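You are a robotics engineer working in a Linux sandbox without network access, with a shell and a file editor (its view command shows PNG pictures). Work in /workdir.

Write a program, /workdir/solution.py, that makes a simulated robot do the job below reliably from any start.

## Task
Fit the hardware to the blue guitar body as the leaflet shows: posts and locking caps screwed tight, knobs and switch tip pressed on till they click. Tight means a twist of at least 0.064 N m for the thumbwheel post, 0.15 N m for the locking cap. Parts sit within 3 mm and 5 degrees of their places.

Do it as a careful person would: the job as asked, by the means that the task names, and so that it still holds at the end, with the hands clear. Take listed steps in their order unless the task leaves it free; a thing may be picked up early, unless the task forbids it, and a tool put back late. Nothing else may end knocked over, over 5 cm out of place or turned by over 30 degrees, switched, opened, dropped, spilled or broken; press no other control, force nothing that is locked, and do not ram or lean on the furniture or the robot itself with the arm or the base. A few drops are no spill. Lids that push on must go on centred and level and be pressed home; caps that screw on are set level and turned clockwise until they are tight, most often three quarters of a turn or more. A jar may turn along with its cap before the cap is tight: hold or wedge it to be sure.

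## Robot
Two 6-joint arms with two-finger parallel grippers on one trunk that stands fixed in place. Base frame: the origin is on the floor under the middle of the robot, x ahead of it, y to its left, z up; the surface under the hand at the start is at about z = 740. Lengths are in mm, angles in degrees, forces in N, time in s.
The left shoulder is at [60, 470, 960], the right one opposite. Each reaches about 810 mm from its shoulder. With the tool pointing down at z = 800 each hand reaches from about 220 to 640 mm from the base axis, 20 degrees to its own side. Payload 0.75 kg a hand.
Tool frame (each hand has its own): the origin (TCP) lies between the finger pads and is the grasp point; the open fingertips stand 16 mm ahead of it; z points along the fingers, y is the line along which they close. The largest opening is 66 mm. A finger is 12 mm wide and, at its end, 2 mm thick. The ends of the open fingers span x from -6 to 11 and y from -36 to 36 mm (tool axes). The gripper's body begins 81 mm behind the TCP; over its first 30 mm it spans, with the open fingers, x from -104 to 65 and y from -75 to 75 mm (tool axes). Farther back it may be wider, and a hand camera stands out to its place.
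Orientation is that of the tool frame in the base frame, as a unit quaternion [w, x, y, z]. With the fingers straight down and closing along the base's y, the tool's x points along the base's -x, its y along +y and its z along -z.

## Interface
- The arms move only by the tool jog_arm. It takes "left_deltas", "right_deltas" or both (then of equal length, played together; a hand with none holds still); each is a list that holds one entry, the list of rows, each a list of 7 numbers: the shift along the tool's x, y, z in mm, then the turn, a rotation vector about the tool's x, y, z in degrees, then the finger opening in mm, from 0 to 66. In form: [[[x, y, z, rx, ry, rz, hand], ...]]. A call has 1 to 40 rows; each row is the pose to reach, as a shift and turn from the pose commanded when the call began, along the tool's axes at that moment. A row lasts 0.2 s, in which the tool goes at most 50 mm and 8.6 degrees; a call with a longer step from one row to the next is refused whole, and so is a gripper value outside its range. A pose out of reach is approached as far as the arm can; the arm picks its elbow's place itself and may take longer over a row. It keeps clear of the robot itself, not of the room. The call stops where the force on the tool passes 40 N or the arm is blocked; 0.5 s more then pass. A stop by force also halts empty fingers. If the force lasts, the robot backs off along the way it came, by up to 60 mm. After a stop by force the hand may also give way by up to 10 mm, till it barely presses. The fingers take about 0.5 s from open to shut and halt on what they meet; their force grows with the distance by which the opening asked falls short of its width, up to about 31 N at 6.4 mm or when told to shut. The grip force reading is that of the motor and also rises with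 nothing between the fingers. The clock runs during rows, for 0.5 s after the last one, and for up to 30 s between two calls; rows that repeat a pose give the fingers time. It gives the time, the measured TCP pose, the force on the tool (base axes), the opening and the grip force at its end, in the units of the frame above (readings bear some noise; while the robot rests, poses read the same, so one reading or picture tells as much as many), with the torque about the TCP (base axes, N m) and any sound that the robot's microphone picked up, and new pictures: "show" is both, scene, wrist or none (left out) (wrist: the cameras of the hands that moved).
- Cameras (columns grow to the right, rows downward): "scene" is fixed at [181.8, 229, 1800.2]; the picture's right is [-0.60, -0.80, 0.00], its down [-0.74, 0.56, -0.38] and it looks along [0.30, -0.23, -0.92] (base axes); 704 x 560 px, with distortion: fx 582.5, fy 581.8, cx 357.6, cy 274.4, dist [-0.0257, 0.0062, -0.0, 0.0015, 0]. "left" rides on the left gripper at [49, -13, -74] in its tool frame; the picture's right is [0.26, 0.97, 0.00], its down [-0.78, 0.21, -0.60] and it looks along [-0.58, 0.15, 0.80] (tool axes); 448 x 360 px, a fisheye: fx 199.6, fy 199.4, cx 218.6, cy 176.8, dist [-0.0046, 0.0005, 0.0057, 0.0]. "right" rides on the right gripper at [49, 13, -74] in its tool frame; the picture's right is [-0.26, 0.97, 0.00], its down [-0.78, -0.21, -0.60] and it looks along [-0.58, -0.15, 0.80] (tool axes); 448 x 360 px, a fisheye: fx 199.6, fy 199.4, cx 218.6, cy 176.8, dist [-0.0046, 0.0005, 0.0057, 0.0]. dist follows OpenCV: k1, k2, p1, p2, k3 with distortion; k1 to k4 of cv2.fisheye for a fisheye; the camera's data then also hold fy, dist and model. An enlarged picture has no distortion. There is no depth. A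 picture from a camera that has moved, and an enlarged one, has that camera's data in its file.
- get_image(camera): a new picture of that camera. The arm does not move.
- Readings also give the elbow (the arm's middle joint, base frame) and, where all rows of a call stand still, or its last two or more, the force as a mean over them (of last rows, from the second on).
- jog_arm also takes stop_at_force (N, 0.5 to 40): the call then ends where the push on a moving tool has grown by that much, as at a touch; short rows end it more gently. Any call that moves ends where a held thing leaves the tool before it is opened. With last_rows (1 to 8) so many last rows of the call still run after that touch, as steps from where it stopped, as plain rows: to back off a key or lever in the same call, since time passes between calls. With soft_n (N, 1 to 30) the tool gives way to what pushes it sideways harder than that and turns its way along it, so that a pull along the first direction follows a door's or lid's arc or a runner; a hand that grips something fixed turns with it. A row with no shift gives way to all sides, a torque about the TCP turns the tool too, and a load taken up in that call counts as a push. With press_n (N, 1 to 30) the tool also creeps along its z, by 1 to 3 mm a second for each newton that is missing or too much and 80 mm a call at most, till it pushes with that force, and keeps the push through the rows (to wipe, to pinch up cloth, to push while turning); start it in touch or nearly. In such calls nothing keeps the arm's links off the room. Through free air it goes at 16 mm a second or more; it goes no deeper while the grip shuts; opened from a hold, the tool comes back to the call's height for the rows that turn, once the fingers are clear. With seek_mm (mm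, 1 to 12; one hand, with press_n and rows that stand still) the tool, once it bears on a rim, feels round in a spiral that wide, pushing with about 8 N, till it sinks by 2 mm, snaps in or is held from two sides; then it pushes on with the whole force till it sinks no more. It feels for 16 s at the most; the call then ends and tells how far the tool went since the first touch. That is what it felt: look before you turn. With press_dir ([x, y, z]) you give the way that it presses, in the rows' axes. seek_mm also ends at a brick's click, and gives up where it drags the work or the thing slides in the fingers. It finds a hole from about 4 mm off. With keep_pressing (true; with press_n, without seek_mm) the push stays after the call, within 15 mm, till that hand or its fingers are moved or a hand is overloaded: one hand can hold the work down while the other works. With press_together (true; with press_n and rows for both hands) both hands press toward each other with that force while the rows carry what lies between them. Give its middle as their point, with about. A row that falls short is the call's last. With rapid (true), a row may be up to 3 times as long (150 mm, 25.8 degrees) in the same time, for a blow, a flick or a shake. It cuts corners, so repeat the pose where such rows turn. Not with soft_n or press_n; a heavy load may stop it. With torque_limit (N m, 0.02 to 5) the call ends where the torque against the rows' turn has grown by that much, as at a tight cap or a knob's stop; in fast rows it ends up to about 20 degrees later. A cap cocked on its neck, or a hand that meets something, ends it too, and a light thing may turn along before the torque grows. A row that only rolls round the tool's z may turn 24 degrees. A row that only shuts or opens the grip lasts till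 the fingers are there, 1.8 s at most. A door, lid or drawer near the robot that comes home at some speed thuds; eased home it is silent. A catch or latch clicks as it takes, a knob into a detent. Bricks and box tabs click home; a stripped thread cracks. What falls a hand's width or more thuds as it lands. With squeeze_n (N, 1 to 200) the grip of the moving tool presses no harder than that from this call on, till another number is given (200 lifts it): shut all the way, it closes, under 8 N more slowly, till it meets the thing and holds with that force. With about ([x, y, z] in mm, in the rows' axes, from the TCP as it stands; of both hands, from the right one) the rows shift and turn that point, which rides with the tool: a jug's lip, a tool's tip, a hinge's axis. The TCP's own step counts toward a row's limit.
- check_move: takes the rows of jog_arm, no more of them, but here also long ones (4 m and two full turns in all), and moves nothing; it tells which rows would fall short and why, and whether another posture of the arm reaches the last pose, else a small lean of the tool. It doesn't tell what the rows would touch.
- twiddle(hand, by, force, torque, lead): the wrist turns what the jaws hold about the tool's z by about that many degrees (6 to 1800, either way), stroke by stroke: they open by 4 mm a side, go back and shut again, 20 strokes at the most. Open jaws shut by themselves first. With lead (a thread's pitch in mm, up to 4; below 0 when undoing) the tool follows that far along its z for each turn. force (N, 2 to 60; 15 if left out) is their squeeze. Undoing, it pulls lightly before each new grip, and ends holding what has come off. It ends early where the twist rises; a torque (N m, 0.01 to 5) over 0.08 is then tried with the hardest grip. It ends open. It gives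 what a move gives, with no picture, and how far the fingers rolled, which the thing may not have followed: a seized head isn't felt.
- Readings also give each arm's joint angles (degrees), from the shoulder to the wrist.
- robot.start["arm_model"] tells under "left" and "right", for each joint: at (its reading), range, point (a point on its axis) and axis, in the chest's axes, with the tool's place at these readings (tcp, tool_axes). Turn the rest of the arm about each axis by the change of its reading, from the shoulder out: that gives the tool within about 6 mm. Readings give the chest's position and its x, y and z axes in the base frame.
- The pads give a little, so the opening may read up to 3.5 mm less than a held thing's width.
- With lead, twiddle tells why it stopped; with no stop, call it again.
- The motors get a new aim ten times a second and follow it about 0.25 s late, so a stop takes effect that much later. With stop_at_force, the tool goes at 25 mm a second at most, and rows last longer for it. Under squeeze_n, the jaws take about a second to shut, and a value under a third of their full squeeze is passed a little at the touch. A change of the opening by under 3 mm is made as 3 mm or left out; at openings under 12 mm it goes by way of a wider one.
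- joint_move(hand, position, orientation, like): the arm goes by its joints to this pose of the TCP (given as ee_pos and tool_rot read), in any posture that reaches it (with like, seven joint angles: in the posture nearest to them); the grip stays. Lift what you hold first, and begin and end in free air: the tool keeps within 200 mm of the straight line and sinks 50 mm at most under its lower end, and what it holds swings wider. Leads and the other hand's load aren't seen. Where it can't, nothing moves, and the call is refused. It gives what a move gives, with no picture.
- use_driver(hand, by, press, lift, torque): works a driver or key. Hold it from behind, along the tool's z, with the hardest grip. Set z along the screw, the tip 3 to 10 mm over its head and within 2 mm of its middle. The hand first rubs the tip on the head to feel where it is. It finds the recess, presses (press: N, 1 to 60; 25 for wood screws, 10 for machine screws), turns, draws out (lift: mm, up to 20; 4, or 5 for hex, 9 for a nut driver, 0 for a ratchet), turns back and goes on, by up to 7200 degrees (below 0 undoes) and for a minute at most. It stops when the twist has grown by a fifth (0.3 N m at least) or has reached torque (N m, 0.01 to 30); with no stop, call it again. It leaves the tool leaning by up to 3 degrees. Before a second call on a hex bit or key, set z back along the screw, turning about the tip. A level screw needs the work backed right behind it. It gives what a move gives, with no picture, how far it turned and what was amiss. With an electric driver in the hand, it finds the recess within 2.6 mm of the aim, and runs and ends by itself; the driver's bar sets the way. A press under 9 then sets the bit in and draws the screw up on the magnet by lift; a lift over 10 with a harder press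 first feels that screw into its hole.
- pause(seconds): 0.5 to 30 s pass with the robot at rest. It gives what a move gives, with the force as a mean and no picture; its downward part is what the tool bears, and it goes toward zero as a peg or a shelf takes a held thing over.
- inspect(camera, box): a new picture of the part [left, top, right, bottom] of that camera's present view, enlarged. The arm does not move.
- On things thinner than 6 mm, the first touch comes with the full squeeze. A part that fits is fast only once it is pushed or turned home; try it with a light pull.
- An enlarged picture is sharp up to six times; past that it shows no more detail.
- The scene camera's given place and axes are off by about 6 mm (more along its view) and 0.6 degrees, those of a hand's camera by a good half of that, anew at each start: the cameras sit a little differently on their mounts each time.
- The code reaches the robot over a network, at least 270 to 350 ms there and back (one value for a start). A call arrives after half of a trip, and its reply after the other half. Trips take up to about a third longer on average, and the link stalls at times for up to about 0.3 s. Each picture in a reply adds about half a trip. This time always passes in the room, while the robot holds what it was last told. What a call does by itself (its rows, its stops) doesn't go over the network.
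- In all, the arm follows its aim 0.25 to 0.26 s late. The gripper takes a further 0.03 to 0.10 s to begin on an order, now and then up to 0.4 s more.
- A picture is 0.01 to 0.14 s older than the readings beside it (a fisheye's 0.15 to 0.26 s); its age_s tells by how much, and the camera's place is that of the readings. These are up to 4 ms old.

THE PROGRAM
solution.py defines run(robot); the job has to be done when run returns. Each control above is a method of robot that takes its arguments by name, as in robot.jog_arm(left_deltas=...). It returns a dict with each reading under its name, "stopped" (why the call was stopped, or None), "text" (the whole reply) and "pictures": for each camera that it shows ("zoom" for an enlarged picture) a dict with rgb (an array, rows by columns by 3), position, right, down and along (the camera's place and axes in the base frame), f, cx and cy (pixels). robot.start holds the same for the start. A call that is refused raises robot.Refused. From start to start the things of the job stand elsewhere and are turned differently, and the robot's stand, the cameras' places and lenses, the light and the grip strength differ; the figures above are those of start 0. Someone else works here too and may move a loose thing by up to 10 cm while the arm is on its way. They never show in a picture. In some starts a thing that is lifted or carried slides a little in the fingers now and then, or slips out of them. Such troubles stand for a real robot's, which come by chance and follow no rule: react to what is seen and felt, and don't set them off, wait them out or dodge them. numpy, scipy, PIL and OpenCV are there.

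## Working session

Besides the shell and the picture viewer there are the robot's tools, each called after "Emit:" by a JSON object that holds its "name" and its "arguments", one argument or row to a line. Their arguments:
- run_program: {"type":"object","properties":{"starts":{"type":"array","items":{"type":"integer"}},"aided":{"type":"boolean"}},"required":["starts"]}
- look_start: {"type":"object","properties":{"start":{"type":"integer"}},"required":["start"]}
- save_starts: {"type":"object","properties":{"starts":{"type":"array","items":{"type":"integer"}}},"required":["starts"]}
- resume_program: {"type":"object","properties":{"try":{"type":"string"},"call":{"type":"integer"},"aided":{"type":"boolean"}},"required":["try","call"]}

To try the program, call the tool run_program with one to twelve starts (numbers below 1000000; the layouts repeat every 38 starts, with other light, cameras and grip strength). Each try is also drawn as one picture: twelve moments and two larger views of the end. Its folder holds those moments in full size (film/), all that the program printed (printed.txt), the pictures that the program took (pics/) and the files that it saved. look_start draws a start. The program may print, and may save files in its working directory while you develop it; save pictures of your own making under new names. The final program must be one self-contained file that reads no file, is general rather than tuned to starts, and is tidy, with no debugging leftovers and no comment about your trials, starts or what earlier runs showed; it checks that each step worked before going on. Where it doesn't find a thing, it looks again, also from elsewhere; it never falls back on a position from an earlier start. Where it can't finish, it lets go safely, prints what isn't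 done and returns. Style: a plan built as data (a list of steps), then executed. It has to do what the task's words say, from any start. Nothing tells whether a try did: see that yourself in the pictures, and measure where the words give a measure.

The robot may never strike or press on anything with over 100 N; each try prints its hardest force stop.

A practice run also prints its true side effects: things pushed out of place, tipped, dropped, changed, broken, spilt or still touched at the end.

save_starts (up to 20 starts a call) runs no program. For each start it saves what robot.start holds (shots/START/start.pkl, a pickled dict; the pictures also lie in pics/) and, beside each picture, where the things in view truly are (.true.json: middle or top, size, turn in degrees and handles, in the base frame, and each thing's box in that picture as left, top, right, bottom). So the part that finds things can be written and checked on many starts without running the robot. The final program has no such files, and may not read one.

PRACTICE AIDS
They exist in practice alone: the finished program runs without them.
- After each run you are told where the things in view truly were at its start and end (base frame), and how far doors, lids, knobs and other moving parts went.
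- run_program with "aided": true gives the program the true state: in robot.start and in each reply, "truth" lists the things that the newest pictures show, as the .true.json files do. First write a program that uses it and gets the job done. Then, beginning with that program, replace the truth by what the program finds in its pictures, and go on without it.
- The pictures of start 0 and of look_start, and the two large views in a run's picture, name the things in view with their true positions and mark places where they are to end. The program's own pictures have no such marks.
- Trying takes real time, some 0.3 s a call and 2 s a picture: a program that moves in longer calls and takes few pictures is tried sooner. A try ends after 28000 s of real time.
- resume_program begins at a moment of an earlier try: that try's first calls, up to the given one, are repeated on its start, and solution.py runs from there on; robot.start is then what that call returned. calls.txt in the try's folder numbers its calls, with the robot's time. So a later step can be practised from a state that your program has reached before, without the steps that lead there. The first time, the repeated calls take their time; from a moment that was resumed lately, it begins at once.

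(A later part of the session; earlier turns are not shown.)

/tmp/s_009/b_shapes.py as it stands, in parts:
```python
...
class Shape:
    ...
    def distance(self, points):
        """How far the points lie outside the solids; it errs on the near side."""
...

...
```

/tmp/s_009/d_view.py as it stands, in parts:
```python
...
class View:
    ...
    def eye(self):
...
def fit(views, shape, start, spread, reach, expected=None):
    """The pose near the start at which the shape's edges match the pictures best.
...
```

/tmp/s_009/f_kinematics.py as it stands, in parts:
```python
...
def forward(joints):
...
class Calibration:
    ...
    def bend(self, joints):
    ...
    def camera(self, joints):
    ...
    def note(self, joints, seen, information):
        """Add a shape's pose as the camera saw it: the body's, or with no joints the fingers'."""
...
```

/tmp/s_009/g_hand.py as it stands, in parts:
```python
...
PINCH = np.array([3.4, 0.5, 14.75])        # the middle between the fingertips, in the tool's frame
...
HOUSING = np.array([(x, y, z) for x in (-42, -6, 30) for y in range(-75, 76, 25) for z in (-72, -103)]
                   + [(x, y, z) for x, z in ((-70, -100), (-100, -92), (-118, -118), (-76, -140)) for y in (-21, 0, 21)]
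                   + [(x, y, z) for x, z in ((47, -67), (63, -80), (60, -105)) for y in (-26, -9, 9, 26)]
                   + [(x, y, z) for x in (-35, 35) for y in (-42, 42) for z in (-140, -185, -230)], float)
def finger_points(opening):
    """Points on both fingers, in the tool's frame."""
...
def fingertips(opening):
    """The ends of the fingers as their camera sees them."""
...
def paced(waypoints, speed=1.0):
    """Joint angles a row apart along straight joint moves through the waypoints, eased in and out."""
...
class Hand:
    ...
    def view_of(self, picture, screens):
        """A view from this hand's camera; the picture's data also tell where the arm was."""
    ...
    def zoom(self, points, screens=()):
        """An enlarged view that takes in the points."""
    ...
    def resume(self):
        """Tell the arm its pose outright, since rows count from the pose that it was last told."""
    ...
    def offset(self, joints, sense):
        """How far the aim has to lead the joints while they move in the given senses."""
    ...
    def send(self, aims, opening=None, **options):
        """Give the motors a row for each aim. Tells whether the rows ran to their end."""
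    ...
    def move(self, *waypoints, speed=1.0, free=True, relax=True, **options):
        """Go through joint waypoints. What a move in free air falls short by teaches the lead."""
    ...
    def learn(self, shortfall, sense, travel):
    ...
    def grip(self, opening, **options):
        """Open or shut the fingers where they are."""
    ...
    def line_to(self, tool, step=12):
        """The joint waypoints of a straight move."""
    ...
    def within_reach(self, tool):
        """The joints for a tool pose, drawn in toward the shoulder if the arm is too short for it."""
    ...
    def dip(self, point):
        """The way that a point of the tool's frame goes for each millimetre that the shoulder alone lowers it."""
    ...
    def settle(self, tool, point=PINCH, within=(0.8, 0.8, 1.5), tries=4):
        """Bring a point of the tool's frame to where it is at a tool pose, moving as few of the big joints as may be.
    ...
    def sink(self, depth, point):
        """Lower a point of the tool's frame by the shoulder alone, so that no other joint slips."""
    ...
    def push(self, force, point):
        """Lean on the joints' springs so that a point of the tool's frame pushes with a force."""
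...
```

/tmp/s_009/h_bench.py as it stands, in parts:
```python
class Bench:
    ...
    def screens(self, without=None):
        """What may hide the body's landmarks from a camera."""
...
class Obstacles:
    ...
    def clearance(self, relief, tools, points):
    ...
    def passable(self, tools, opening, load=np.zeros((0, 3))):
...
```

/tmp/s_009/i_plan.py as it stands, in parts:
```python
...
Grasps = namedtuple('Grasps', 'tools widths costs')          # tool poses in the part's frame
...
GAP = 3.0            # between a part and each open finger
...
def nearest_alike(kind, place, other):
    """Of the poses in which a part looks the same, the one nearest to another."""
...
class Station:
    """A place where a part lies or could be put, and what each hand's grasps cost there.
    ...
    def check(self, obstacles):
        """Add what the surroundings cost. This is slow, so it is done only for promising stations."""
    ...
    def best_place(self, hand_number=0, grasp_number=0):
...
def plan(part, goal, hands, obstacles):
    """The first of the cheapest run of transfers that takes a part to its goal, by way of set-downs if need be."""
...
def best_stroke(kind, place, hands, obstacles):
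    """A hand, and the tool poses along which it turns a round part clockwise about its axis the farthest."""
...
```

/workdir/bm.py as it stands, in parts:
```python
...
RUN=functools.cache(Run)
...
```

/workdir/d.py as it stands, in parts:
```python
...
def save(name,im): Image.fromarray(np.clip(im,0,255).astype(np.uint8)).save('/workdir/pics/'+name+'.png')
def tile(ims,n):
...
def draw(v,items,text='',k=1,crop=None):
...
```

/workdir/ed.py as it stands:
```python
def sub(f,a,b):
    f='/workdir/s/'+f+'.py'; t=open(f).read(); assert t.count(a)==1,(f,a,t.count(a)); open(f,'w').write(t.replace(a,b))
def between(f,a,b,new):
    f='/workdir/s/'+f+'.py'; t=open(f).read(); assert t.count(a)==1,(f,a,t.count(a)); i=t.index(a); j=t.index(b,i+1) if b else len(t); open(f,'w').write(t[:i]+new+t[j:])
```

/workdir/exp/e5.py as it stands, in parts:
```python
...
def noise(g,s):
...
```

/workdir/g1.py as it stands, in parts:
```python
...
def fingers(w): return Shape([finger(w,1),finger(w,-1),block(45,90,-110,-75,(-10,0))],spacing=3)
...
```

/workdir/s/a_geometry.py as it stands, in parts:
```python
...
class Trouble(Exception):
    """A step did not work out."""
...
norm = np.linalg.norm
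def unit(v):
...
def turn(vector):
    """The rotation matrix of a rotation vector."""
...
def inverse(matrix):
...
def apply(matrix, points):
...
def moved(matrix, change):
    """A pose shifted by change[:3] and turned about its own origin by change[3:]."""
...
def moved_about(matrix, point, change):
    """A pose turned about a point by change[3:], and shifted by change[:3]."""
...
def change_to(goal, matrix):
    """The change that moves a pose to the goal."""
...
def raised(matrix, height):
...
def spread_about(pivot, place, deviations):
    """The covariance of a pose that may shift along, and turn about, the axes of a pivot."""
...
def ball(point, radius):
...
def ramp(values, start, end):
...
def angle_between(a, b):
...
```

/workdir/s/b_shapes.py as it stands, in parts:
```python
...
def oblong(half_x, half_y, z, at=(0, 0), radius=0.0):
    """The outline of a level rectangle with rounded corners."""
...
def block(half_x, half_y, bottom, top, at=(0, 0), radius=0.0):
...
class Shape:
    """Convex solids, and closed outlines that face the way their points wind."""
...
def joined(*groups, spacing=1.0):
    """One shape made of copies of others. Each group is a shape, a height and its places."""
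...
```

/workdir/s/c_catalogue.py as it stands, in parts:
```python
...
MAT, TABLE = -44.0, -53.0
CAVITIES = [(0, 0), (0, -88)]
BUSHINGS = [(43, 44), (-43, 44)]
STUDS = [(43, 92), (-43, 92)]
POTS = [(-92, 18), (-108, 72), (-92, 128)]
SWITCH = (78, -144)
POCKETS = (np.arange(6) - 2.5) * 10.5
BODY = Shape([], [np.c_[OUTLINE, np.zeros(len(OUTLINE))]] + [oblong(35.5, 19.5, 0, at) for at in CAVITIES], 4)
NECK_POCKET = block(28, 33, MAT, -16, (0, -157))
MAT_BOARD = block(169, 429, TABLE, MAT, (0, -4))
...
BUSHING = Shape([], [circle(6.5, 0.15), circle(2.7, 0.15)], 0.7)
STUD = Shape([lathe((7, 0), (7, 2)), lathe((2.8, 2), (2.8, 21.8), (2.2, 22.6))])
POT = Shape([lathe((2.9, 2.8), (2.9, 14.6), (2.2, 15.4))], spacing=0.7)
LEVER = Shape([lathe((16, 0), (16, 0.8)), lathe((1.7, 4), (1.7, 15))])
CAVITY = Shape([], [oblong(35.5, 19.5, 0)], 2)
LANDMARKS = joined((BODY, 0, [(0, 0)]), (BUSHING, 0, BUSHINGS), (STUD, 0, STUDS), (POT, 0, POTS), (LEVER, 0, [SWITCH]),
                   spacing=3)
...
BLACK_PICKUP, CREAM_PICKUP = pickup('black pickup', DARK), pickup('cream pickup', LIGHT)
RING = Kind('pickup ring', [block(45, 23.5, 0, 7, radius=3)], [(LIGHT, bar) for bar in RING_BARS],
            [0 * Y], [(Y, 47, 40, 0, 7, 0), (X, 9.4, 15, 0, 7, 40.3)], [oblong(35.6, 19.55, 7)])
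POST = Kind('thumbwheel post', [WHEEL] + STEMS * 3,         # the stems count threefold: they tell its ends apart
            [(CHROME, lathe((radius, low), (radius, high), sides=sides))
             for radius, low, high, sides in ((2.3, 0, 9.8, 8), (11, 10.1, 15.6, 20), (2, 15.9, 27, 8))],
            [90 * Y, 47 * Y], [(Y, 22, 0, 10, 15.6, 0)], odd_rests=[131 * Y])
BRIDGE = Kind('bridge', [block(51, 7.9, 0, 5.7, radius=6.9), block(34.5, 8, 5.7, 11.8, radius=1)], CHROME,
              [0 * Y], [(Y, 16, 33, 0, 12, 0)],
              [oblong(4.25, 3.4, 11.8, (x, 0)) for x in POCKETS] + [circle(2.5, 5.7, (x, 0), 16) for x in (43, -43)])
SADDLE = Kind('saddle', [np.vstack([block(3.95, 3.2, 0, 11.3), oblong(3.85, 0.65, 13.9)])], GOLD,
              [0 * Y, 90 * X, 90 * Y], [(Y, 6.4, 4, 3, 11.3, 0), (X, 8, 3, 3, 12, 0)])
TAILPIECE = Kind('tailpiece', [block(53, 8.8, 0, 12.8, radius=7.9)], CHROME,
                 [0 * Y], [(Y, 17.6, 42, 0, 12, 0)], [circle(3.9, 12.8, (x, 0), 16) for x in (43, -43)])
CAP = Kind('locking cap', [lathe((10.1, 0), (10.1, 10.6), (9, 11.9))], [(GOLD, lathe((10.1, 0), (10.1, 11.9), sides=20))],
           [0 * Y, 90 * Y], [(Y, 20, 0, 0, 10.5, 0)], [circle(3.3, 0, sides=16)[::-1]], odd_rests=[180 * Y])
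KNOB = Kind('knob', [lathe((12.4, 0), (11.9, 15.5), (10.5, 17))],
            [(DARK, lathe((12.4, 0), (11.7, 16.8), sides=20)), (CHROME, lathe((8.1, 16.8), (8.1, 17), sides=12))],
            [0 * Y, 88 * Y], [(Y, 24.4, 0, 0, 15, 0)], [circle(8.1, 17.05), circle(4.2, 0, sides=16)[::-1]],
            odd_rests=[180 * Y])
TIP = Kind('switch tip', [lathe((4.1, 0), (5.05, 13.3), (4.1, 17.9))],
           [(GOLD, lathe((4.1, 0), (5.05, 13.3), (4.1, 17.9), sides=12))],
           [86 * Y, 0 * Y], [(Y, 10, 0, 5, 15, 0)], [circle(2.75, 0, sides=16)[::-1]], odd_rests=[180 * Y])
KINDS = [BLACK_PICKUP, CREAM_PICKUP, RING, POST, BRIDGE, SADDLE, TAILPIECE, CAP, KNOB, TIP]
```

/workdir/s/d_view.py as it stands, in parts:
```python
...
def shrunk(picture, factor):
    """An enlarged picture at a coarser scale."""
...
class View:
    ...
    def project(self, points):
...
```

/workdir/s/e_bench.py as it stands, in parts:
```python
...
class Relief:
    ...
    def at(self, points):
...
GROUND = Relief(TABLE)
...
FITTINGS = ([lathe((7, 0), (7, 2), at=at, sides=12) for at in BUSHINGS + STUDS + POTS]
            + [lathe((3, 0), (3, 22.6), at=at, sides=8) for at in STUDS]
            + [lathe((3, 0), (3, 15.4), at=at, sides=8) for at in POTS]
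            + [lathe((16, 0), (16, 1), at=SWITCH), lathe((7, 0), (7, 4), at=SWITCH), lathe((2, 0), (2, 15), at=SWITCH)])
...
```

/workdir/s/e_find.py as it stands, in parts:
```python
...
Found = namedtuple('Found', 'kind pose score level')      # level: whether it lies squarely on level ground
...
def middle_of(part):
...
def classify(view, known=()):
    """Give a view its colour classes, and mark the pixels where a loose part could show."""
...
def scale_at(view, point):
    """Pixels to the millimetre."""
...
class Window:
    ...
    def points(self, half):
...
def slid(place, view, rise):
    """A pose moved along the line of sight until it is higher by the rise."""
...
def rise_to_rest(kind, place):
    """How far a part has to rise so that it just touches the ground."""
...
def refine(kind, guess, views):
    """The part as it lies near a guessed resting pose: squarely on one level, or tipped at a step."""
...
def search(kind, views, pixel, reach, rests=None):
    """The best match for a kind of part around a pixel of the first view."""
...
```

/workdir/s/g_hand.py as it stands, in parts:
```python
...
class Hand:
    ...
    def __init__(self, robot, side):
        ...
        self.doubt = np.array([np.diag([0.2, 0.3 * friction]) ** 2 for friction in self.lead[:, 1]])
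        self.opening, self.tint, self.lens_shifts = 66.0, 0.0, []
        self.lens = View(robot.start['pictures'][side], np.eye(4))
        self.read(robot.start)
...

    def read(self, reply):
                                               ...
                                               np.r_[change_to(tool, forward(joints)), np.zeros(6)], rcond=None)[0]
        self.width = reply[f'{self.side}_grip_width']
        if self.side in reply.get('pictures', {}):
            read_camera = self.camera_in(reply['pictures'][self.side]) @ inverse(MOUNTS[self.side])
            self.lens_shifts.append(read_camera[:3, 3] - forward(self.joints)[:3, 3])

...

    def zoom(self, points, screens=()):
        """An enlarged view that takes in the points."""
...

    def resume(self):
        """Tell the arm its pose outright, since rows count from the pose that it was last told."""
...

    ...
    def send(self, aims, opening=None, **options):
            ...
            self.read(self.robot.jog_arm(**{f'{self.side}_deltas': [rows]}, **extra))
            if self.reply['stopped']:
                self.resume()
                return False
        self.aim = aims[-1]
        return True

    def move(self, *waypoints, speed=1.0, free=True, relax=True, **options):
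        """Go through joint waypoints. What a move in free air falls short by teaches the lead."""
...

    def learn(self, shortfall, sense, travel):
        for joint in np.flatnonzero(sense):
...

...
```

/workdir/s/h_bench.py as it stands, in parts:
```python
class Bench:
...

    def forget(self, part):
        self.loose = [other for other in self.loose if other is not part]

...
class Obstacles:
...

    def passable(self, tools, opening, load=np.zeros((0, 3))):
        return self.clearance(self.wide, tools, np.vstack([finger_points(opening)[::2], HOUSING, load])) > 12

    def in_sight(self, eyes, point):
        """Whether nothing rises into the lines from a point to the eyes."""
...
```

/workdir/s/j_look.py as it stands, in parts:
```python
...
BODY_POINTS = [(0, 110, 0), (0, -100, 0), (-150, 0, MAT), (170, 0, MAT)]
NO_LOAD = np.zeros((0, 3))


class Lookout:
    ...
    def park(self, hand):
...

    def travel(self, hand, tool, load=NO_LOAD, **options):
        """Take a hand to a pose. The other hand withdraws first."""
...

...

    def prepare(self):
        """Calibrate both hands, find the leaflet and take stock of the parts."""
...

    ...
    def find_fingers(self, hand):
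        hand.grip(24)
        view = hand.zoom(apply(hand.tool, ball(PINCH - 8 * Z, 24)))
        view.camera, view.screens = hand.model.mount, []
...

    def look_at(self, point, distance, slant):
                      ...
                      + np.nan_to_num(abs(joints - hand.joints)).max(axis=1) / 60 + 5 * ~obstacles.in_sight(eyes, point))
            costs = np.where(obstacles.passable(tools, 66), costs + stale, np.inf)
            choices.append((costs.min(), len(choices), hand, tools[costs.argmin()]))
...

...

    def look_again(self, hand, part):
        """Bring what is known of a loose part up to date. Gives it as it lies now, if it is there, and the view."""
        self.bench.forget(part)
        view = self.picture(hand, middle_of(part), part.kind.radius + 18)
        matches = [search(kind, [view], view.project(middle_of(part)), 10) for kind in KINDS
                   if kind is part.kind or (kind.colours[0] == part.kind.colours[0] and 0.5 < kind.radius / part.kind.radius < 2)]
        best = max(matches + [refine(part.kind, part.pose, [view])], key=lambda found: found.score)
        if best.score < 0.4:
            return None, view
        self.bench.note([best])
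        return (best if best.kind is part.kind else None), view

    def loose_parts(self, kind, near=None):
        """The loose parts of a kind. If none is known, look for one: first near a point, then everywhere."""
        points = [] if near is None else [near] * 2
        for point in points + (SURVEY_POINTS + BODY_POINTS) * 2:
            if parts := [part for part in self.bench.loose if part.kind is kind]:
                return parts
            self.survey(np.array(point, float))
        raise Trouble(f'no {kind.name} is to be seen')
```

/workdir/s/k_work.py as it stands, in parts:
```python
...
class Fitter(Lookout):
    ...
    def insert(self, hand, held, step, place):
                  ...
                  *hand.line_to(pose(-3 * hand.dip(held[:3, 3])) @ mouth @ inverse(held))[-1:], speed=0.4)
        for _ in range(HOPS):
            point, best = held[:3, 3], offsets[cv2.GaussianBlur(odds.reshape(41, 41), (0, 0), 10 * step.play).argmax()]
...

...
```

```bash
cd /workdir
python3 - <<'E'
from ed import *
# ---- hand
sub('g_hand',"""        self.opening, self.tint, self.lens_shifts = 66.0, 0.0, []
""","""        self.opening, self.hold, self.clicked = 66.0, None, False
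        self.tint, self.lens_shifts = 0.0, []
""")
sub('g_hand',"""        self.width = reply[f'{self.side}_grip_width']
""","""        self.width = reply[f'{self.side}_grip_width']
        self.clicked |= 'snap' in reply['text'] or 'click' in reply['text']
""")
between('g_hand',"    def zoom(self","    def resume",'''    def zoom(self, points, screens=(), detail=4):
        """An enlarged view that takes in the points, with at most so many pixels to the millimetre."""
        self.lens.camera = self.model.camera(self.joints)
        pixels = self.lens.project(points)
        half = np.clip(np.ptp(pixels, axis=0).max() / 2, 30, 150)
        middle = np.clip((pixels.min(axis=0) + pixels.max(axis=0)) / 2, half, self.lens.size - half)
        box = [int(round(value)) for value in (*(middle - half), *(middle + half))]
        picture = self.robot.inspect(camera=self.side, box=box)['pictures']['zoom']
        depth = max(apply(inverse(self.lens.camera), points)[:, 2].mean(), 60)
        return self.view_of(shrunk(picture, detail * depth / picture['f']), screens)

''')
sub('g_hand',"""            if self.reply['stopped']:
                self.resume()
                return False
        self.aim = aims[-1]
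        return True
""","""            if stopped := self.reply['stopped']:
                break
        self.aim = aims[-1]
        if stopped:
            self.resume()
        if self.hold and self.width < self.hold.width - 3:
            self.hold = None
            raise Trouble('it slipped out of the fingers')
        return not stopped
""")
between('g_hand',"    def move(self","    def learn",'''    def move(self, *waypoints, speed=1.0, free=True, grip=None, **options):
        """Go through joint waypoints, after a grip if one is given. Tells whether the arm got there.

        What a move in free air falls short by teaches the lead.
        """
        if self.aim is None:
            self.resume()
        start, goal = self.joints, waypoints[-1]
        aims, marks, sense = [], start, np.zeros(6)
        if grip is not None:
            aims, options['opening'] = [self.aim], grip
        for joints in paced(np.array([start, *waypoints]), speed):
            moving = abs(joints - marks) > 0.02
            sense, marks = np.where(moving, np.sign(joints - marks), sense), np.where(moving, joints, marks)
            aims.append(joints + self.offset(joints, sense))
        if not self.send(aims + aims[-1:] * 2 + [goal + self.offset(goal, 0)], **options):
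            return False
        if free and abs(goal - self.joints).max() > 4:
            self.resume()
            return False
        if free:
            self.learn(goal - self.joints, sense, goal - start)
        return True

''')
# ---- look
between('j_look',"    def travel(self","    def prepare",'''    def travel(self, hand, tool, **options):
        """Take a hand to a pose. The other hand withdraws first."""
        for other in [other for other in self.out if other is not hand]:
            self.park(other)
        self.out = [hand]
        self.carry(hand, tool, **options)

    def carry(self, hand, tool, **options):
        """Move a hand over the bench; after a stop, higher and more slowly."""
        for speed, margin in ((1, 12), (0.5, 30), (0.3, 60)):
            if hand.move(*self.way(hand, tool, max(hand.width, options.get('opening', 0)), margin), speed=speed, **options):
                return
        raise Trouble(f'the {hand.side} arm is held up on its way')

    def way(self, hand, tool, opening, margin):
        """Joint waypoints on the lowest level at which the gripper and its load pass over everything."""
        obstacles, start, goal = self.bench.obstacles(), hand.tool, hand.within_reach(tool)
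        load = apply(hand.hold.seat, hand.hold.kind.shape.points[::12]) if hand.hold else np.zeros((0, 3))
        for level in np.r_[-100, np.arange(-20, 260, 20)]:
            ends = [hand.within_reach(raised(end, max(level - end[2, 3], 0))) for end in (start, tool)]
            between = np.linspace(*ends, int(abs(ends[1] - ends[0]).max() / 1.5) + 2) + hand.model.bend(goal)
            tools = hand.model.shoulder @ np.array([forward(joints) for joints in between])
            away = np.min([norm(tools[:, :2, 3] - end[:2, 3], axis=1) + 60 * norm(tools[:, :3, :2] - end[:3, :2], axis=(1, 2))
                           for end in (start, tool)], axis=0) > 6
            if (obstacles.headroom(tools[away], opening, load) > margin).all():
                break
        return [joints for joints, end in zip(ends, (start, tool)) if level > end[2, 3]] + [goal]

''')
sub('j_look',"NO_LOAD = np.zeros((0, 3))\n","")
sub('j_look',"np.where(obstacles.passable(tools, 66), costs","np.where(obstacles.headroom(tools, 66) > 12, costs")
between('h_bench',"    def passable","    def in_sight",'''    def headroom(self, tools, opening, load=np.zeros((0, 3))):
        """How high the gripper and its load are over everything near them."""
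        return self.clearance(self.wide, tools, np.vstack([finger_points(opening)[::2], HOUSING, load]))

''')
sub('h_bench',"    def forget(self, part):","""    def of_kind(self, kind):
        return [part for part in self.loose if part.kind is kind]

    def forget(self, part):""")
sub('j_look',"view = hand.zoom(apply(hand.tool, ball(PINCH - 8 * Z, 24)))","view = hand.zoom(apply(hand.tool, ball(PINCH - 8 * Z, 24)), detail=10)")
between('j_look',"    def look_again",None,'''    def look_again(self, hand, part):
        """Bring what is known of a loose part up to date. Gives it as it lies now, and the view."""
        self.bench.forget(part)
        view = self.picture(hand, middle_of(part), part.kind.radius + 18)
        same = refine(part.kind, part.pose, [view])
        other = max((search(kind, [view], view.project(middle_of(part)), 10) for kind in KINDS
                     if 0.5 < kind.radius / part.kind.radius < 2), key=lambda found: found.score)
        best = other if other.score > same.score + 0.06 else same
        if best.score > 0.42:
            self.bench.note([best])
        if best.score <= 0.42 or best.kind is not part.kind:
            raise Trouble('it is not where it was')
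        return best, view

    def hunt(self, kind, points):
        """Look around one point after another until one more part of a kind is known."""
        known = len(self.bench.of_kind(kind))
        for point in points:
            self.survey(np.array([*point[:2], GROUND.at(point)]))
            if len(self.bench.of_kind(kind)) > known:
                return
''')
open('/workdir/s/k_work.py','w').write('''

# ------------------------------------------------------------------- holding

FULL_SQUEEZE = 200
SLIDES = [np.eye(6)[axis] * amount for axis, size in ((0, 3.5), (2, 3.5), (4, 15)) for amount in (size, -size)]


class Hold:
    """A part in a hand's fingers. Its seat is its pose in the tool's frame."""

    def __init__(self, hand, kind, seat):
        self.hand, self.kind, self.seat, self.width = hand, kind, seat, hand.width

    @property
    def pose(self):
        return self.hand.tool @ self.seat

    @property
    def height(self):
        return self.pose[2, 3]

    @property
    def screen(self):
        return self.kind.screen, self.pose, 1

    def tool_for(self, place):
        return place @ inverse(self.seat)

    def view(self):
        return self.hand.zoom(ball(apply(self.pose, self.kind.middle), self.kind.radius + 8), detail=8)

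    def measure(self):
        """Take the seat from a picture. The part may have slid, or be the other way up than it seemed."""
        view, kind = self.view(), self.kind
        pivot, place = view.tool @ pose(PINCH), view.tool @ self.seat
        starts = [place] + [pivot @ moved(np.eye(4), slide) @ inverse(pivot) @ place for slide in SLIDES]
        if kind.round:
            starts.append(moved_about(place, apply(place, Z * np.mean(kind.grips[0][3:5])), np.r_[0, 0, 0, 180 * place[:3, 1]]))
        same, *others = [fit([view], kind.shape, start, spread_about(pivot, start, [1.5, 0.2, 1, 2, 4, 2]),
                             2.5 * scale_at(view, place[:3, 3])) for start in starts]
        other = max(others, key=lambda found: found.score)
        self.seat = inverse(view.tool) @ (other if other.score > same.score + 0.07 else same).pose

    def measure_on(self, level):
        """Take the seat from a picture while the underside rests on a level, which settles the part's distance."""
        view = self.view()
        place = slid(self.pose, view, level - self.height)
        found = fit([view], self.kind.shape, place, [1, 1, 0.1, 1.5, 1.5, 1.5], 1.5 * scale_at(view, place[:3, 3]))
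        self.seat = inverse(view.tool) @ found.pose

    def facing(self, place, obstacles):
        """Of the poses in which the part lies as in this one, the easiest for the hand; None if there is none."""
        grasp = Grasps(inverse(self.seat)[None], np.array([self.width + 1]), np.zeros(1))
        station = Station(self.kind, place, [self.hand], grasp, watched=True, slack=15).check(obstacles)
        return station.best_place() if np.isfinite(station.costs.min()) else None

    def lower(self, level):
        """Lower the part to a level, or until something stops it."""
        hand, before = self.hand, np.inf
        while level + 0.5 < self.height < before - 1:
            before = self.height
            hand.move(*hand.line_to(raised(hand.tool, -min(before - level + 2, 7))), speed=0.3, free=False)

    def let_go(self, rise):
        hand, tool = self.hand, self.hand.tool
        hand.hold = None
        hand.move(*hand.line_to(lifted(tool, rise)), speed=0.6, grip=self.width + 1 + 2 * GAP)


def lifted(tool, rise):
    """A tool pose drawn up so that the open fingers slide past what is between them."""
    return pose(unit(Z - tool[2, 1] * tool[:3, 1]) * rise) @ tool


# ------------------------------------------------------------------- fitting

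ATTEMPTS, HOPS = 14, 20
ASIDE = unit((-0.89, 0, -0.45))        # across the camera's line of sight to the fingertips, in the tool's frame


class Fitter(Lookout):
    """Takes parts from the bench to their places."""

    def carry_out(self, step):
        """Fit a part, with as many set-downs and new tries as that takes."""
        part, failures = None, 0
        for _ in range(ATTEMPTS):
            part = part or self.choose(step, failures)
            self.spot = middle_of(part)
            try:
                if (part := self.advance(part, step)) is None:
                    return
            except Trouble as trouble:
                print(f'{step.name}: {trouble}; looking again')
                self.hunt(step.kind, [self.spot] * 2)
                part, failures = None, failures + 1
        raise Trouble(f'{ATTEMPTS} attempts were not enough')

    def choose(self, step, failures):
        """The nearest loose part for a step, or after failures each of the others in turn."""
        if not self.bench.of_kind(step.kind):
            self.hunt(step.kind, (SURVEY_POINTS + BODY_POINTS) * 2)
        parts = sorted(self.bench.of_kind(step.kind), key=lambda part: norm(middle_of(part)[:2] - step.at))
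        if not parts:
            raise Trouble(f'no {step.kind.name} is to be seen')
        return parts[failures % len(parts)]

    def advance(self, part, step):
        """Take a part one leg of its way. Gives it as it lies afterwards, or None once it is fitted."""
        kind = part.kind
        try:
            transfer = plan(part, step.place(step.seat), self.hands, self.bench.obstacles(part))
        except Trouble:
            self.bench.forget(part)
            raise
        hand, tool = transfer.hand, transfer.source @ transfer.grasp
        self.travel(hand, lifted(tool, 28), opening=max(transfer.opening, 36))
        found, view = self.look_again(hand, part)
        place = nearest_alike(kind, found.pose, part.pose)
        if angle_between(place[:3, 2], part.pose[:3, 2]) > 8 or norm(change_to(place, part.pose)[3:]) > 10:
            return found
        correction = fit([view], kind.shape, place, [2, 2, 1, 0.5, 0.5, 3], 5).pose @ inverse(part.pose)
        self.bench.forget(found)
        try:
            hold = self.pick(kind, transfer, correction @ tool)
            rest = transfer.target
            if transfer.final:
                if self.put_on(hold, step):
                    return None
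                rest = transfer.source
            return self.set_down(hold, rest @ transfer.grasp)
        except Trouble:
            self.spot = apply(hand.tool, PINCH)
            if hand.hold:
                return self.set_down(hand.hold, tool)
            raise

    def pick(self, kind, transfer, tool):
        """Take up a part from a tool pose."""
        hand = transfer.hand
        hand.move(*hand.line_to(lifted(tool, 14)), opening=transfer.opening)
        hand.move(*hand.line_to(tool), speed=0.4)
        hand.settle(tool)
        hand.grip(0, squeeze_n=FULL_SQUEEZE)
        seat = pose((apply(inverse(hand.tool), apply(tool, PINCH)) - PINCH) * [1, 0, 1]) @ inverse(transfer.grasp)
        hand.hold = hold = Hold(hand, kind, seat)
        if abs(hand.width - transfer.width + 1) > 4:
            hold.let_go(25)
            raise Trouble('the fingers did not get hold of it')
        hand.move(*hand.line_to(raised(hand.tool, 25)), speed=0.6)
        hold.measure()
        return hold

    def set_down(self, hold, tool):
        """Put a held part down from about this tool pose. Gives it as it lies then."""
        hand, kind = hold.hand, hold.kind
        tool = raised(tool, rise_to_rest(kind, tool @ hold.seat))
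        self.travel(hand, raised(tool, 14))
        hand.move(*hand.line_to(raised(tool, 2)), speed=0.4)
        hand.sink(hand.tool[2, 3] - tool[2, 3] + 2.5, hold.seat[:3, 3])
        place = hold.pose
        hold.let_go(28)
        self.spot = place[:3, 3]
        return self.look_again(hand, Found(kind, place, 1, True))[0]

    def sight_body(self, hand, step, screens=()):
        """How the body is shifted as the hand's camera sees it, which makes up for the arm's errors."""
        view = hand.zoom(ball(step.place(0)[:3, 3], 75), [*screens, *self.bench.screens()])
        return fit([view], LANDMARKS, np.eye(4), spread_about(pose(view.eye), np.eye(4), [1, 1, 1, 0.2, 0.2, 0.2]), 7).pose

    def sight_mate(self, hand, step, shift, screens):
        """The shift, as the thing that a step's part goes on bears it out."""
        shape, nominal = step.mate
        view = hand.zoom(apply(nominal, shape.points * 1.3), [*screens, *self.bench.screens(shape)], detail=6)
        found = fit([view], shape, shift @ nominal, [0.5, 0.5, 0.15, 0.1, 0.1, 0.5], 1.2 * scale_at(view, nominal[:3, 3]))
        return found.pose @ inverse(nominal)

    def put_on(self, hold, step):
        """Take a held part to its place and fasten it. Tells whether the grasp allows that."""
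        hand = hold.hand
        for _ in range(2):
            place = hold.facing(step.place(step.seat), self.bench.obstacles())
            if place is None:
                return False
            mouth, before = raised(place, step.mouth - step.seat), hold.seat
            hover = self.hover(step, hold.tool_for(mouth))
            self.travel(hand, hover)
            hold.measure()
            if norm(change_to(hold.seat, before)[3:]) < 8:
                break
        else:
            return False
        shift = self.sight_mate(hand, step, self.sight_body(hand, step, [hold.screen]), [hold.screen])
        self.insert(hold, step, mouth, shift)
        step.fasten(self, hold, step, hover, shift)
        self.bench.fitted.append(Found(step.kind, step.place(step.home), 1, True))
        return True

    def hover(self, step, tool):
        """A pose above and beside a tool pose at the mouth, from which the camera sees past the part."""
        aside, height = tool[:3, :3] @ ASIDE, max(14, 30 - step.mouth)
        return pose(Z * height + aside * [1, 1, 0] * max(min(step.kind.radius, 26) + 4 - height * aside[2], 0)) @ tool

    def insert(self, hold, step, mouth, shift):
        """Lower a part onto its mate. Each landing on the rim rules out a patch of where the opening may be.

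        A small part first touches the rim on purpose, which tells how far it is from the camera.
        """
        hand, level = hold.hand, (shift @ mouth)[2, 3]
        offsets = np.mgrid[-2:2:41j, -2:2:41j, 0:1].reshape(3, -1).T
        odds = np.exp(-0.5 * (norm(offsets, axis=1) / 0.45) ** 2)
        first = hold.tool_for(shift @ mouth @ pose(Y * step.rim))
        hand.move(*hand.line_to(raised(first, 14))[:-1], hand.within_reach(raised(first, 4)), speed=0.4)
        if step.rim:
            hand.settle(raised(first, 4), hold.seat[:3, 3], (0.7, 2, 3))
            hold.lower(level - 6)
            if hold.height < level - 4.5:
                raise Trouble('it misses the rim')
            hold.measure_on(level)
            shift = self.sight_mate(hand, step, shift, [hold.screen])
        for hop in range(HOPS):
            point, target = hold.seat[:3, 3], shift @ mouth
            best = offsets[cv2.GaussianBlur(odds.reshape(41, 41), (0, 0), 10 * step.play).argmax()]
            hand.settle(hold.tool_for(pose(best - 2.5 * hand.dip(point)) @ target), point,
                        (step.play, 1.2, min(60 * step.play / step.kind.radius, 1.5)))
            hand.sink(hold.height - level + 4.5, point)
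            if hold.height < level - 0.6:
                hold.lower(level - step.mouth + step.seat)
                if hold.height < level - 0.6 * (step.mouth - step.seat):
                    return
            hold.measure_on(hold.height if step.rim or hold.height < level - 2 else level)
            shift = self.sight_mate(hand, step, shift, [hold.screen])
            tried = (hold.pose - shift @ mouth)[:3, 3] * [1, 1, 0]
            odds *= 1 - 0.85 * ramp(abs(offsets - tried).max(axis=1), step.play + 0.2, step.play - 0.1)
            if hold.height < level - 1:
                hand.move(*hand.line_to(raised(hand.tool, level - hold.height + 2)), speed=0.3, free=False)
        hand.move(*hand.line_to(raised(hand.tool, 15)), speed=0.5)
        raise Trouble('it does not go in')

    def examine(self, hand, step, hover):
        """See from the hover pose how a part sits on its place."""
        self.travel(hand, hover, opening=max(hand.opening, 45))
        shift, shape = self.sight_body(hand, step), step.kind.shape
        view = hand.zoom(ball(apply(step.place(step.seat), step.kind.middle), step.kind.radius + 12), self.bench.screens())
        starts = [shift @ step.place(level) for level in np.linspace(step.home, step.mouth, int(step.mouth - step.home) // 3 + 2)]
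        found = max((fit([view], shape, start, [0.4, 0.4, 1.5, 1.5, 1.5, 1], 2 * scale_at(view, start[:3, 3]))
                     for start in starts), key=lambda found: found.score)
        return found._replace(pose=inverse(shift) @ found.pose)

    def lay(self, hold, step, hover, shift):
        hold.let_go(14)
        self.examine(hold.hand, step, hover)

    def press(self, hold, step, hover, shift):
        """Press a part on until it clicks: in the fingers, and if that is not enough, with their tips."""
        hand, tool = hold.hand, hold.hand.tool
        hand.hold, hand.clicked = None, False
        self.bear_down(hand, hold.seat[:3, 3], (10, 15, 20))
        hold.let_go(14)
        found = self.examine(hand, step, hover)
        if not hand.clicked:
            self.tap(hand, tool, apply(shift @ found.pose, 2 * step.kind.middle), (15, 22, 29, 35))
            self.examine(hand, step, hover)

    def bear_down(self, hand, point, forces):
        """Push down harder and harder, until there is a click or the hand gives way."""
        floor = apply(hand.tool, point)[2] - 8
        for force in forces:
            if not hand.push(-Z * force, point) or hand.clicked or apply(hand.tool, point)[2] < floor:
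                break
        hand.move(hand.joints, free=False)

    def tap(self, hand, tool, top, forces):
        """Press on a point with the shut fingertips."""
        tip = PINCH + X * 4 * np.sign(-tool[2, 0]) * min(abs(tool[2, 0]) / 0.2, 1)
        tool = pose(top - apply(tool, tip)) @ tool
        self.travel(hand, raised(tool, 14), opening=0)
        hand.move(*hand.line_to(raised(tool, 4)), speed=0.4)
        hand.settle(raised(tool, 4), tip)
        hand.sink(8, tip)
        self.bear_down(hand, tip, forces)
        hand.move(*hand.line_to(raised(hand.tool, 14)), speed=0.6)

    def screw(self, hold, step, hover, shift):
        """Turn a part down in strokes, until the fingers slip on it."""
        hand, opening = hold.hand, hold.width + 1 + 2 * GAP
        hold.let_go(14)
        self.examine(hand, step, hover)
        _, tools = best_stroke(step.kind, shift @ step.place(step.home), [hand], self.bench.obstacles())
        self.travel(hand, raised(tools[0], 14), opening=opening)
        hand.move(*hand.line_to(tools[0]), speed=0.4)
        for _ in range(int(TWIST[1] / (5 * len(tools) - 5)) + 1):
            hand.settle(tools[0], within=(1.3, 1.2, 4))
            hand.move(*map(hand.model.joints, tools[1:]), free=False, grip=0, squeeze_n=TWIST[0])
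            hand.move(*[hand.within_reach(raised(tool, 3)) for tool in tools[-2:0:-1]], hand.model.joints(tools[0]), grip=opening)
        hand.move(*hand.line_to(raised(hand.tool, 14)), speed=0.6)
        self.examine(hand, step, hover)


# ------------------------------------------------------------------- the plan

TWIST = [12, 2000]


class Step(namedtuple('Step', 'kind at mouth seat home play rim mate fasten')):
    """A part and its place.

    mouth, seat, home: the heights of its underside where it meets its mate, comes to rest, and is fastened.
    play: how far off it may be and still go in. rim: how far off it lands squarely on the rim.
    mate: the shape and pose of what it goes on.
    """

    @property
    def name(self):
        return f'{self.kind.name} at ({self.at[0]:g}, {self.at[1]:g})'

    def place(self, level):
        return pose((*self.at, level))


def on(shape, at, level=0):
    return shape, pose((*at, level))


PAIR = [(43, 0), (-43, 0)]
PLAN = [
    Step(BLACK_PICKUP, CAVITIES[0], 0, -16, -16, 0.4, 0, on(CAVITY, CAVITIES[0]), Fitter.lay),
    Step(CREAM_PICKUP, CAVITIES[1], 0, -16, -16, 0.4, 0, on(CAVITY, CAVITIES[1]), Fitter.lay),
    Step(RING, CAVITIES[0], 10, 0, 0, 0.4, 0, on(BLACK_PICKUP.shape, CAVITIES[0], -16), Fitter.lay),
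    Step(RING, CAVITIES[1], 10, 0, 0, 0.4, 0, on(CREAM_PICKUP.shape, CAVITIES[1], -16), Fitter.lay),
    *[Step(POST, at, 0.15, -6.2, -9.7, 0.5, 5, on(BUSHING, at), Fitter.screw) for at in BUSHINGS],
    Step(BRIDGE, (0, 44), 17.3, 6.2, 6.2, 0.5, 0, on(joined((POST.shape, -9.7, PAIR)), (0, 44)), Fitter.lay),
    *[Step(SADDLE, (x, 44), 18, 12, 12, 0.2, 2, on(BRIDGE.shape, (0, 44), 6.2), Fitter.lay) for x in POCKETS[::-1]],
    Step(TAILPIECE, (0, 92), 22.6, 2, 2, 0.4, 0, on(joined((STUD, 0, PAIR)), (0, 92)), Fitter.lay),
    *[Step(CAP, at, 22.6, 19.3, 14.8, 0.5, 6.5, on(STUD, at), Fitter.screw) for at in STUDS],
    *[Step(KNOB, at, 15.4, 4.7, 2.3, 0.6, 0, on(POT, at), Fitter.press) for at in POTS],
    Step(TIP, SWITCH, 15, 11.4, 8, 0.5, 3.4, on(LEVER, SWITCH), Fitter.press),
]


def run(robot):
    fitter, remaining = Fitter(robot), list(PLAN)
    try:
        fitter.prepare()
        while remaining:
            fitter.carry_out(remaining[0])
            remaining.pop(0)
    except Trouble as trouble:
        print(f'Stopped: {trouble}. Not done: ' + ', '.join(step.name for step in remaining))
    for hand in list(fitter.out):
        fitter.park(hand)
''')
E
python3 -c "
import pickle;st=pickle.load(open('/workdir/shots/0/start.pkl','rb'));print(st.keys());print(st.get('text'))" | cut -c1-900
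```

```text
dict_keys(['stopped', 'text', 'time', 'left_ee_pos', 'left_tool_rot', 'left_ft_force', 'left_ft_torque', 'left_grip_width', 'left_finger_force', 'left_joint angles', 'left_elbow', 'right_ee_pos', 'right_tool_rot', 'right_ft_force', 'right_ft_torque', 'right_grip_width', 'right_finger_force', 'right_joint angles', 'right_elbow', 'chest position', 'chest axes', 'pictures', 'arm_model'])
time: 0.0
left_ee_pos: [345.5, 66.9, 973.8]
left_tool_rot: [-0.005, 0.003, 1.0, 0.008]
left_ft_force: [0.0, -0.3, 0.2]
left_ft_torque: [-0.01, 0.02, -0.02]
left_grip_width: 66.0
left_finger_force: 0.0
left_joint angles: [54.7, 29.2, 0.0, 64.5, 0.1, 87.4, 54.3]
left_elbow: [175.0, 308.1, 1193.0]
right_ee_pos: [313.7, -162.8, 1102.7]
right_tool_rot: [-0.004, -0.002, 1.0, -0.006]
right_ft_force: [0.2, -0.3, -0.1]
right_ft_torque: [-0.01, 0.03, 0.0]
right_grip_width: 66.0
right_finger_force: 0.1
right_joint angles: [50.5, 9.2, 0.0, 70.1, 0.0, 101.6, 50.2]
right_elbow: [128.2, -388.2, 1246.9]
chest position: [0.0, -0.1, 960.1]
chest axes: [[1.0, 0.0, 0.0], [0.0, 1.0, 0.0], [0.0, 0.0, 1.0]]
```

```bash
cd /workdir && python3 - <<'E'
from ed import *
sub('k_work',"""        correction = fit([view], kind.shape, place, [2, 2, 1, 0.5, 0.5, 3], 5).pose @ inverse(part.pose)
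""","""        tool = fit([view], kind.shape, place, [2, 2, 1, 0.5, 0.5, 3], 5).pose @ inverse(part.pose) @ tool
""")
sub('k_work',"self.pick(kind, transfer, correction @ tool)","self.pick(kind, transfer, tool)")
between('k_work',"            rest = transfer.target\n","    def pick(","""            if not transfer.final:
                return self.set_down(hold, transfer.target @ transfer.grasp)
            return None if self.put_on(hold, step) else self.set_down(hold, tool)
        except Trouble as trouble:
            self.spot = apply(hand.tool, PINCH)
            if not hand.hold:
                raise
            print(f'{step.name}: {trouble}; putting it back')
            return self.set_down(hand.hold, tool)

""")
sub('k_work',"""                self.hunt(step.kind, [self.spot] * 2)
""","""                self.empty_hands()
                self.hunt(step.kind, [self.spot] * 2)
""")
sub('k_work',"    def choose(self","""    def empty_hands(self):
        \"\"\"Put down whatever is still held, right where it is.\"\"\"
        for hold in [hand.hold for hand in self.hands if hand.hold]:
            hold.lower(TABLE - 30)
            hold.let_go(28)

    def choose(self""")
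sub('k_work',"""        shape, nominal = step.mate
        view = hand.zoom(apply(nominal, shape.points * 1.3), [*screens, *self.bench.screens(shape)], detail=6)
""","""        shape, nominal, single = step.mate
        view = hand.zoom(apply(nominal, shape.points * 1.3), [*screens, *self.bench.screens(single)], detail=6)
""")
sub('k_work',"""            hand.sink(hold.height - level + 4.5, point)
""","""            hand.sink(hold.height - level + 4.5, point)
            if hold.height > level + 0.5:
                hand.sink(hold.height - level + 5.5, point)
""")
sub('k_work',"for hop in range(HOPS)","for _ in range(HOPS)")
sub('k_work',"step.kind.radius + 12), self.bench.screens())","step.kind.radius + 12),\n                         [(BODY_BLOCK, shift, 0), *self.bench.screens()])")
between('k_work',"def on(shape","PLAN = [","""def on(shape, at, level=0, pair=False):
    \"\"\"A mate: its shape, its pose, and the shape of which it may be a pair.\"\"\"
    return joined((shape, 0, [(43, 0), (-43, 0)])) if pair else shape, pose((*at, level)), shape


""")
sub('k_work',"on(joined((POST.shape, -9.7, PAIR)), (0, 44))","on(POST.shape, (0, 44), -9.7, pair=True)")
sub('k_work',"on(joined((STUD, 0, PAIR)), (0, 92))","on(STUD, (0, 92), pair=True)")
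sub('k_work',"    mate: the shape and pose of what it goes on.\n","    mate: what it goes on.\n")
sub('c_catalogue',"NECK_POCKET =","BODY_BLOCK = Shape([block(150, 200, MAT, -0.5)], spacing=100)\nNECK_POCKET =")
E
cat > k10.py <<'E'
from bm import *
I=pickle.load(open('bm.pkl','rb'))
L=sorted([it for it in I if it[2]==4],key=lambda it:-it[6])[:6]; ims=[]
for run,n,k,p,tilt,yaw,sc,sl in L:
    v=RUN(run).view(n); classify(v,FITTINGS); f=search(BRIDGE,[v],v.project(p),15); print(run,n,sc,sl,f.score)
    S=[Shape([],[oblong(4.25,3.4,z,(x,0))],.3) for x,z in zip(POCKETS,(11.8,8.8,7.8,5.8,3.8,1.8))]
    v.screens=[]
    ims.append(draw(v,[(s,f.pose) for s in S],run+' %d'%n,9/sc,(v.project(apply(f.pose,BRIDGE.middle)),300)))
save('a',tile(ims,3))
E
python3 k10.py
```

```text
009_start2 53 2.3635326659719227 40.075829687110236 0.8114335540394801
009_start4 93 1.362152118536538 18.11742585341405 0.8515832759521937
009_start2 58 1.2860529513022763 36.05634086188282 0.7658149001910755
009_start4 140 1.2561638944042637 36.769802263228556 0.8160872226083791
009_start16 270 1.1935997263440574 53.91067950763704 0.7027030613807286
009_start0 333 1.1682441214464183 34.97894204071258 0.7782447902285354
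```

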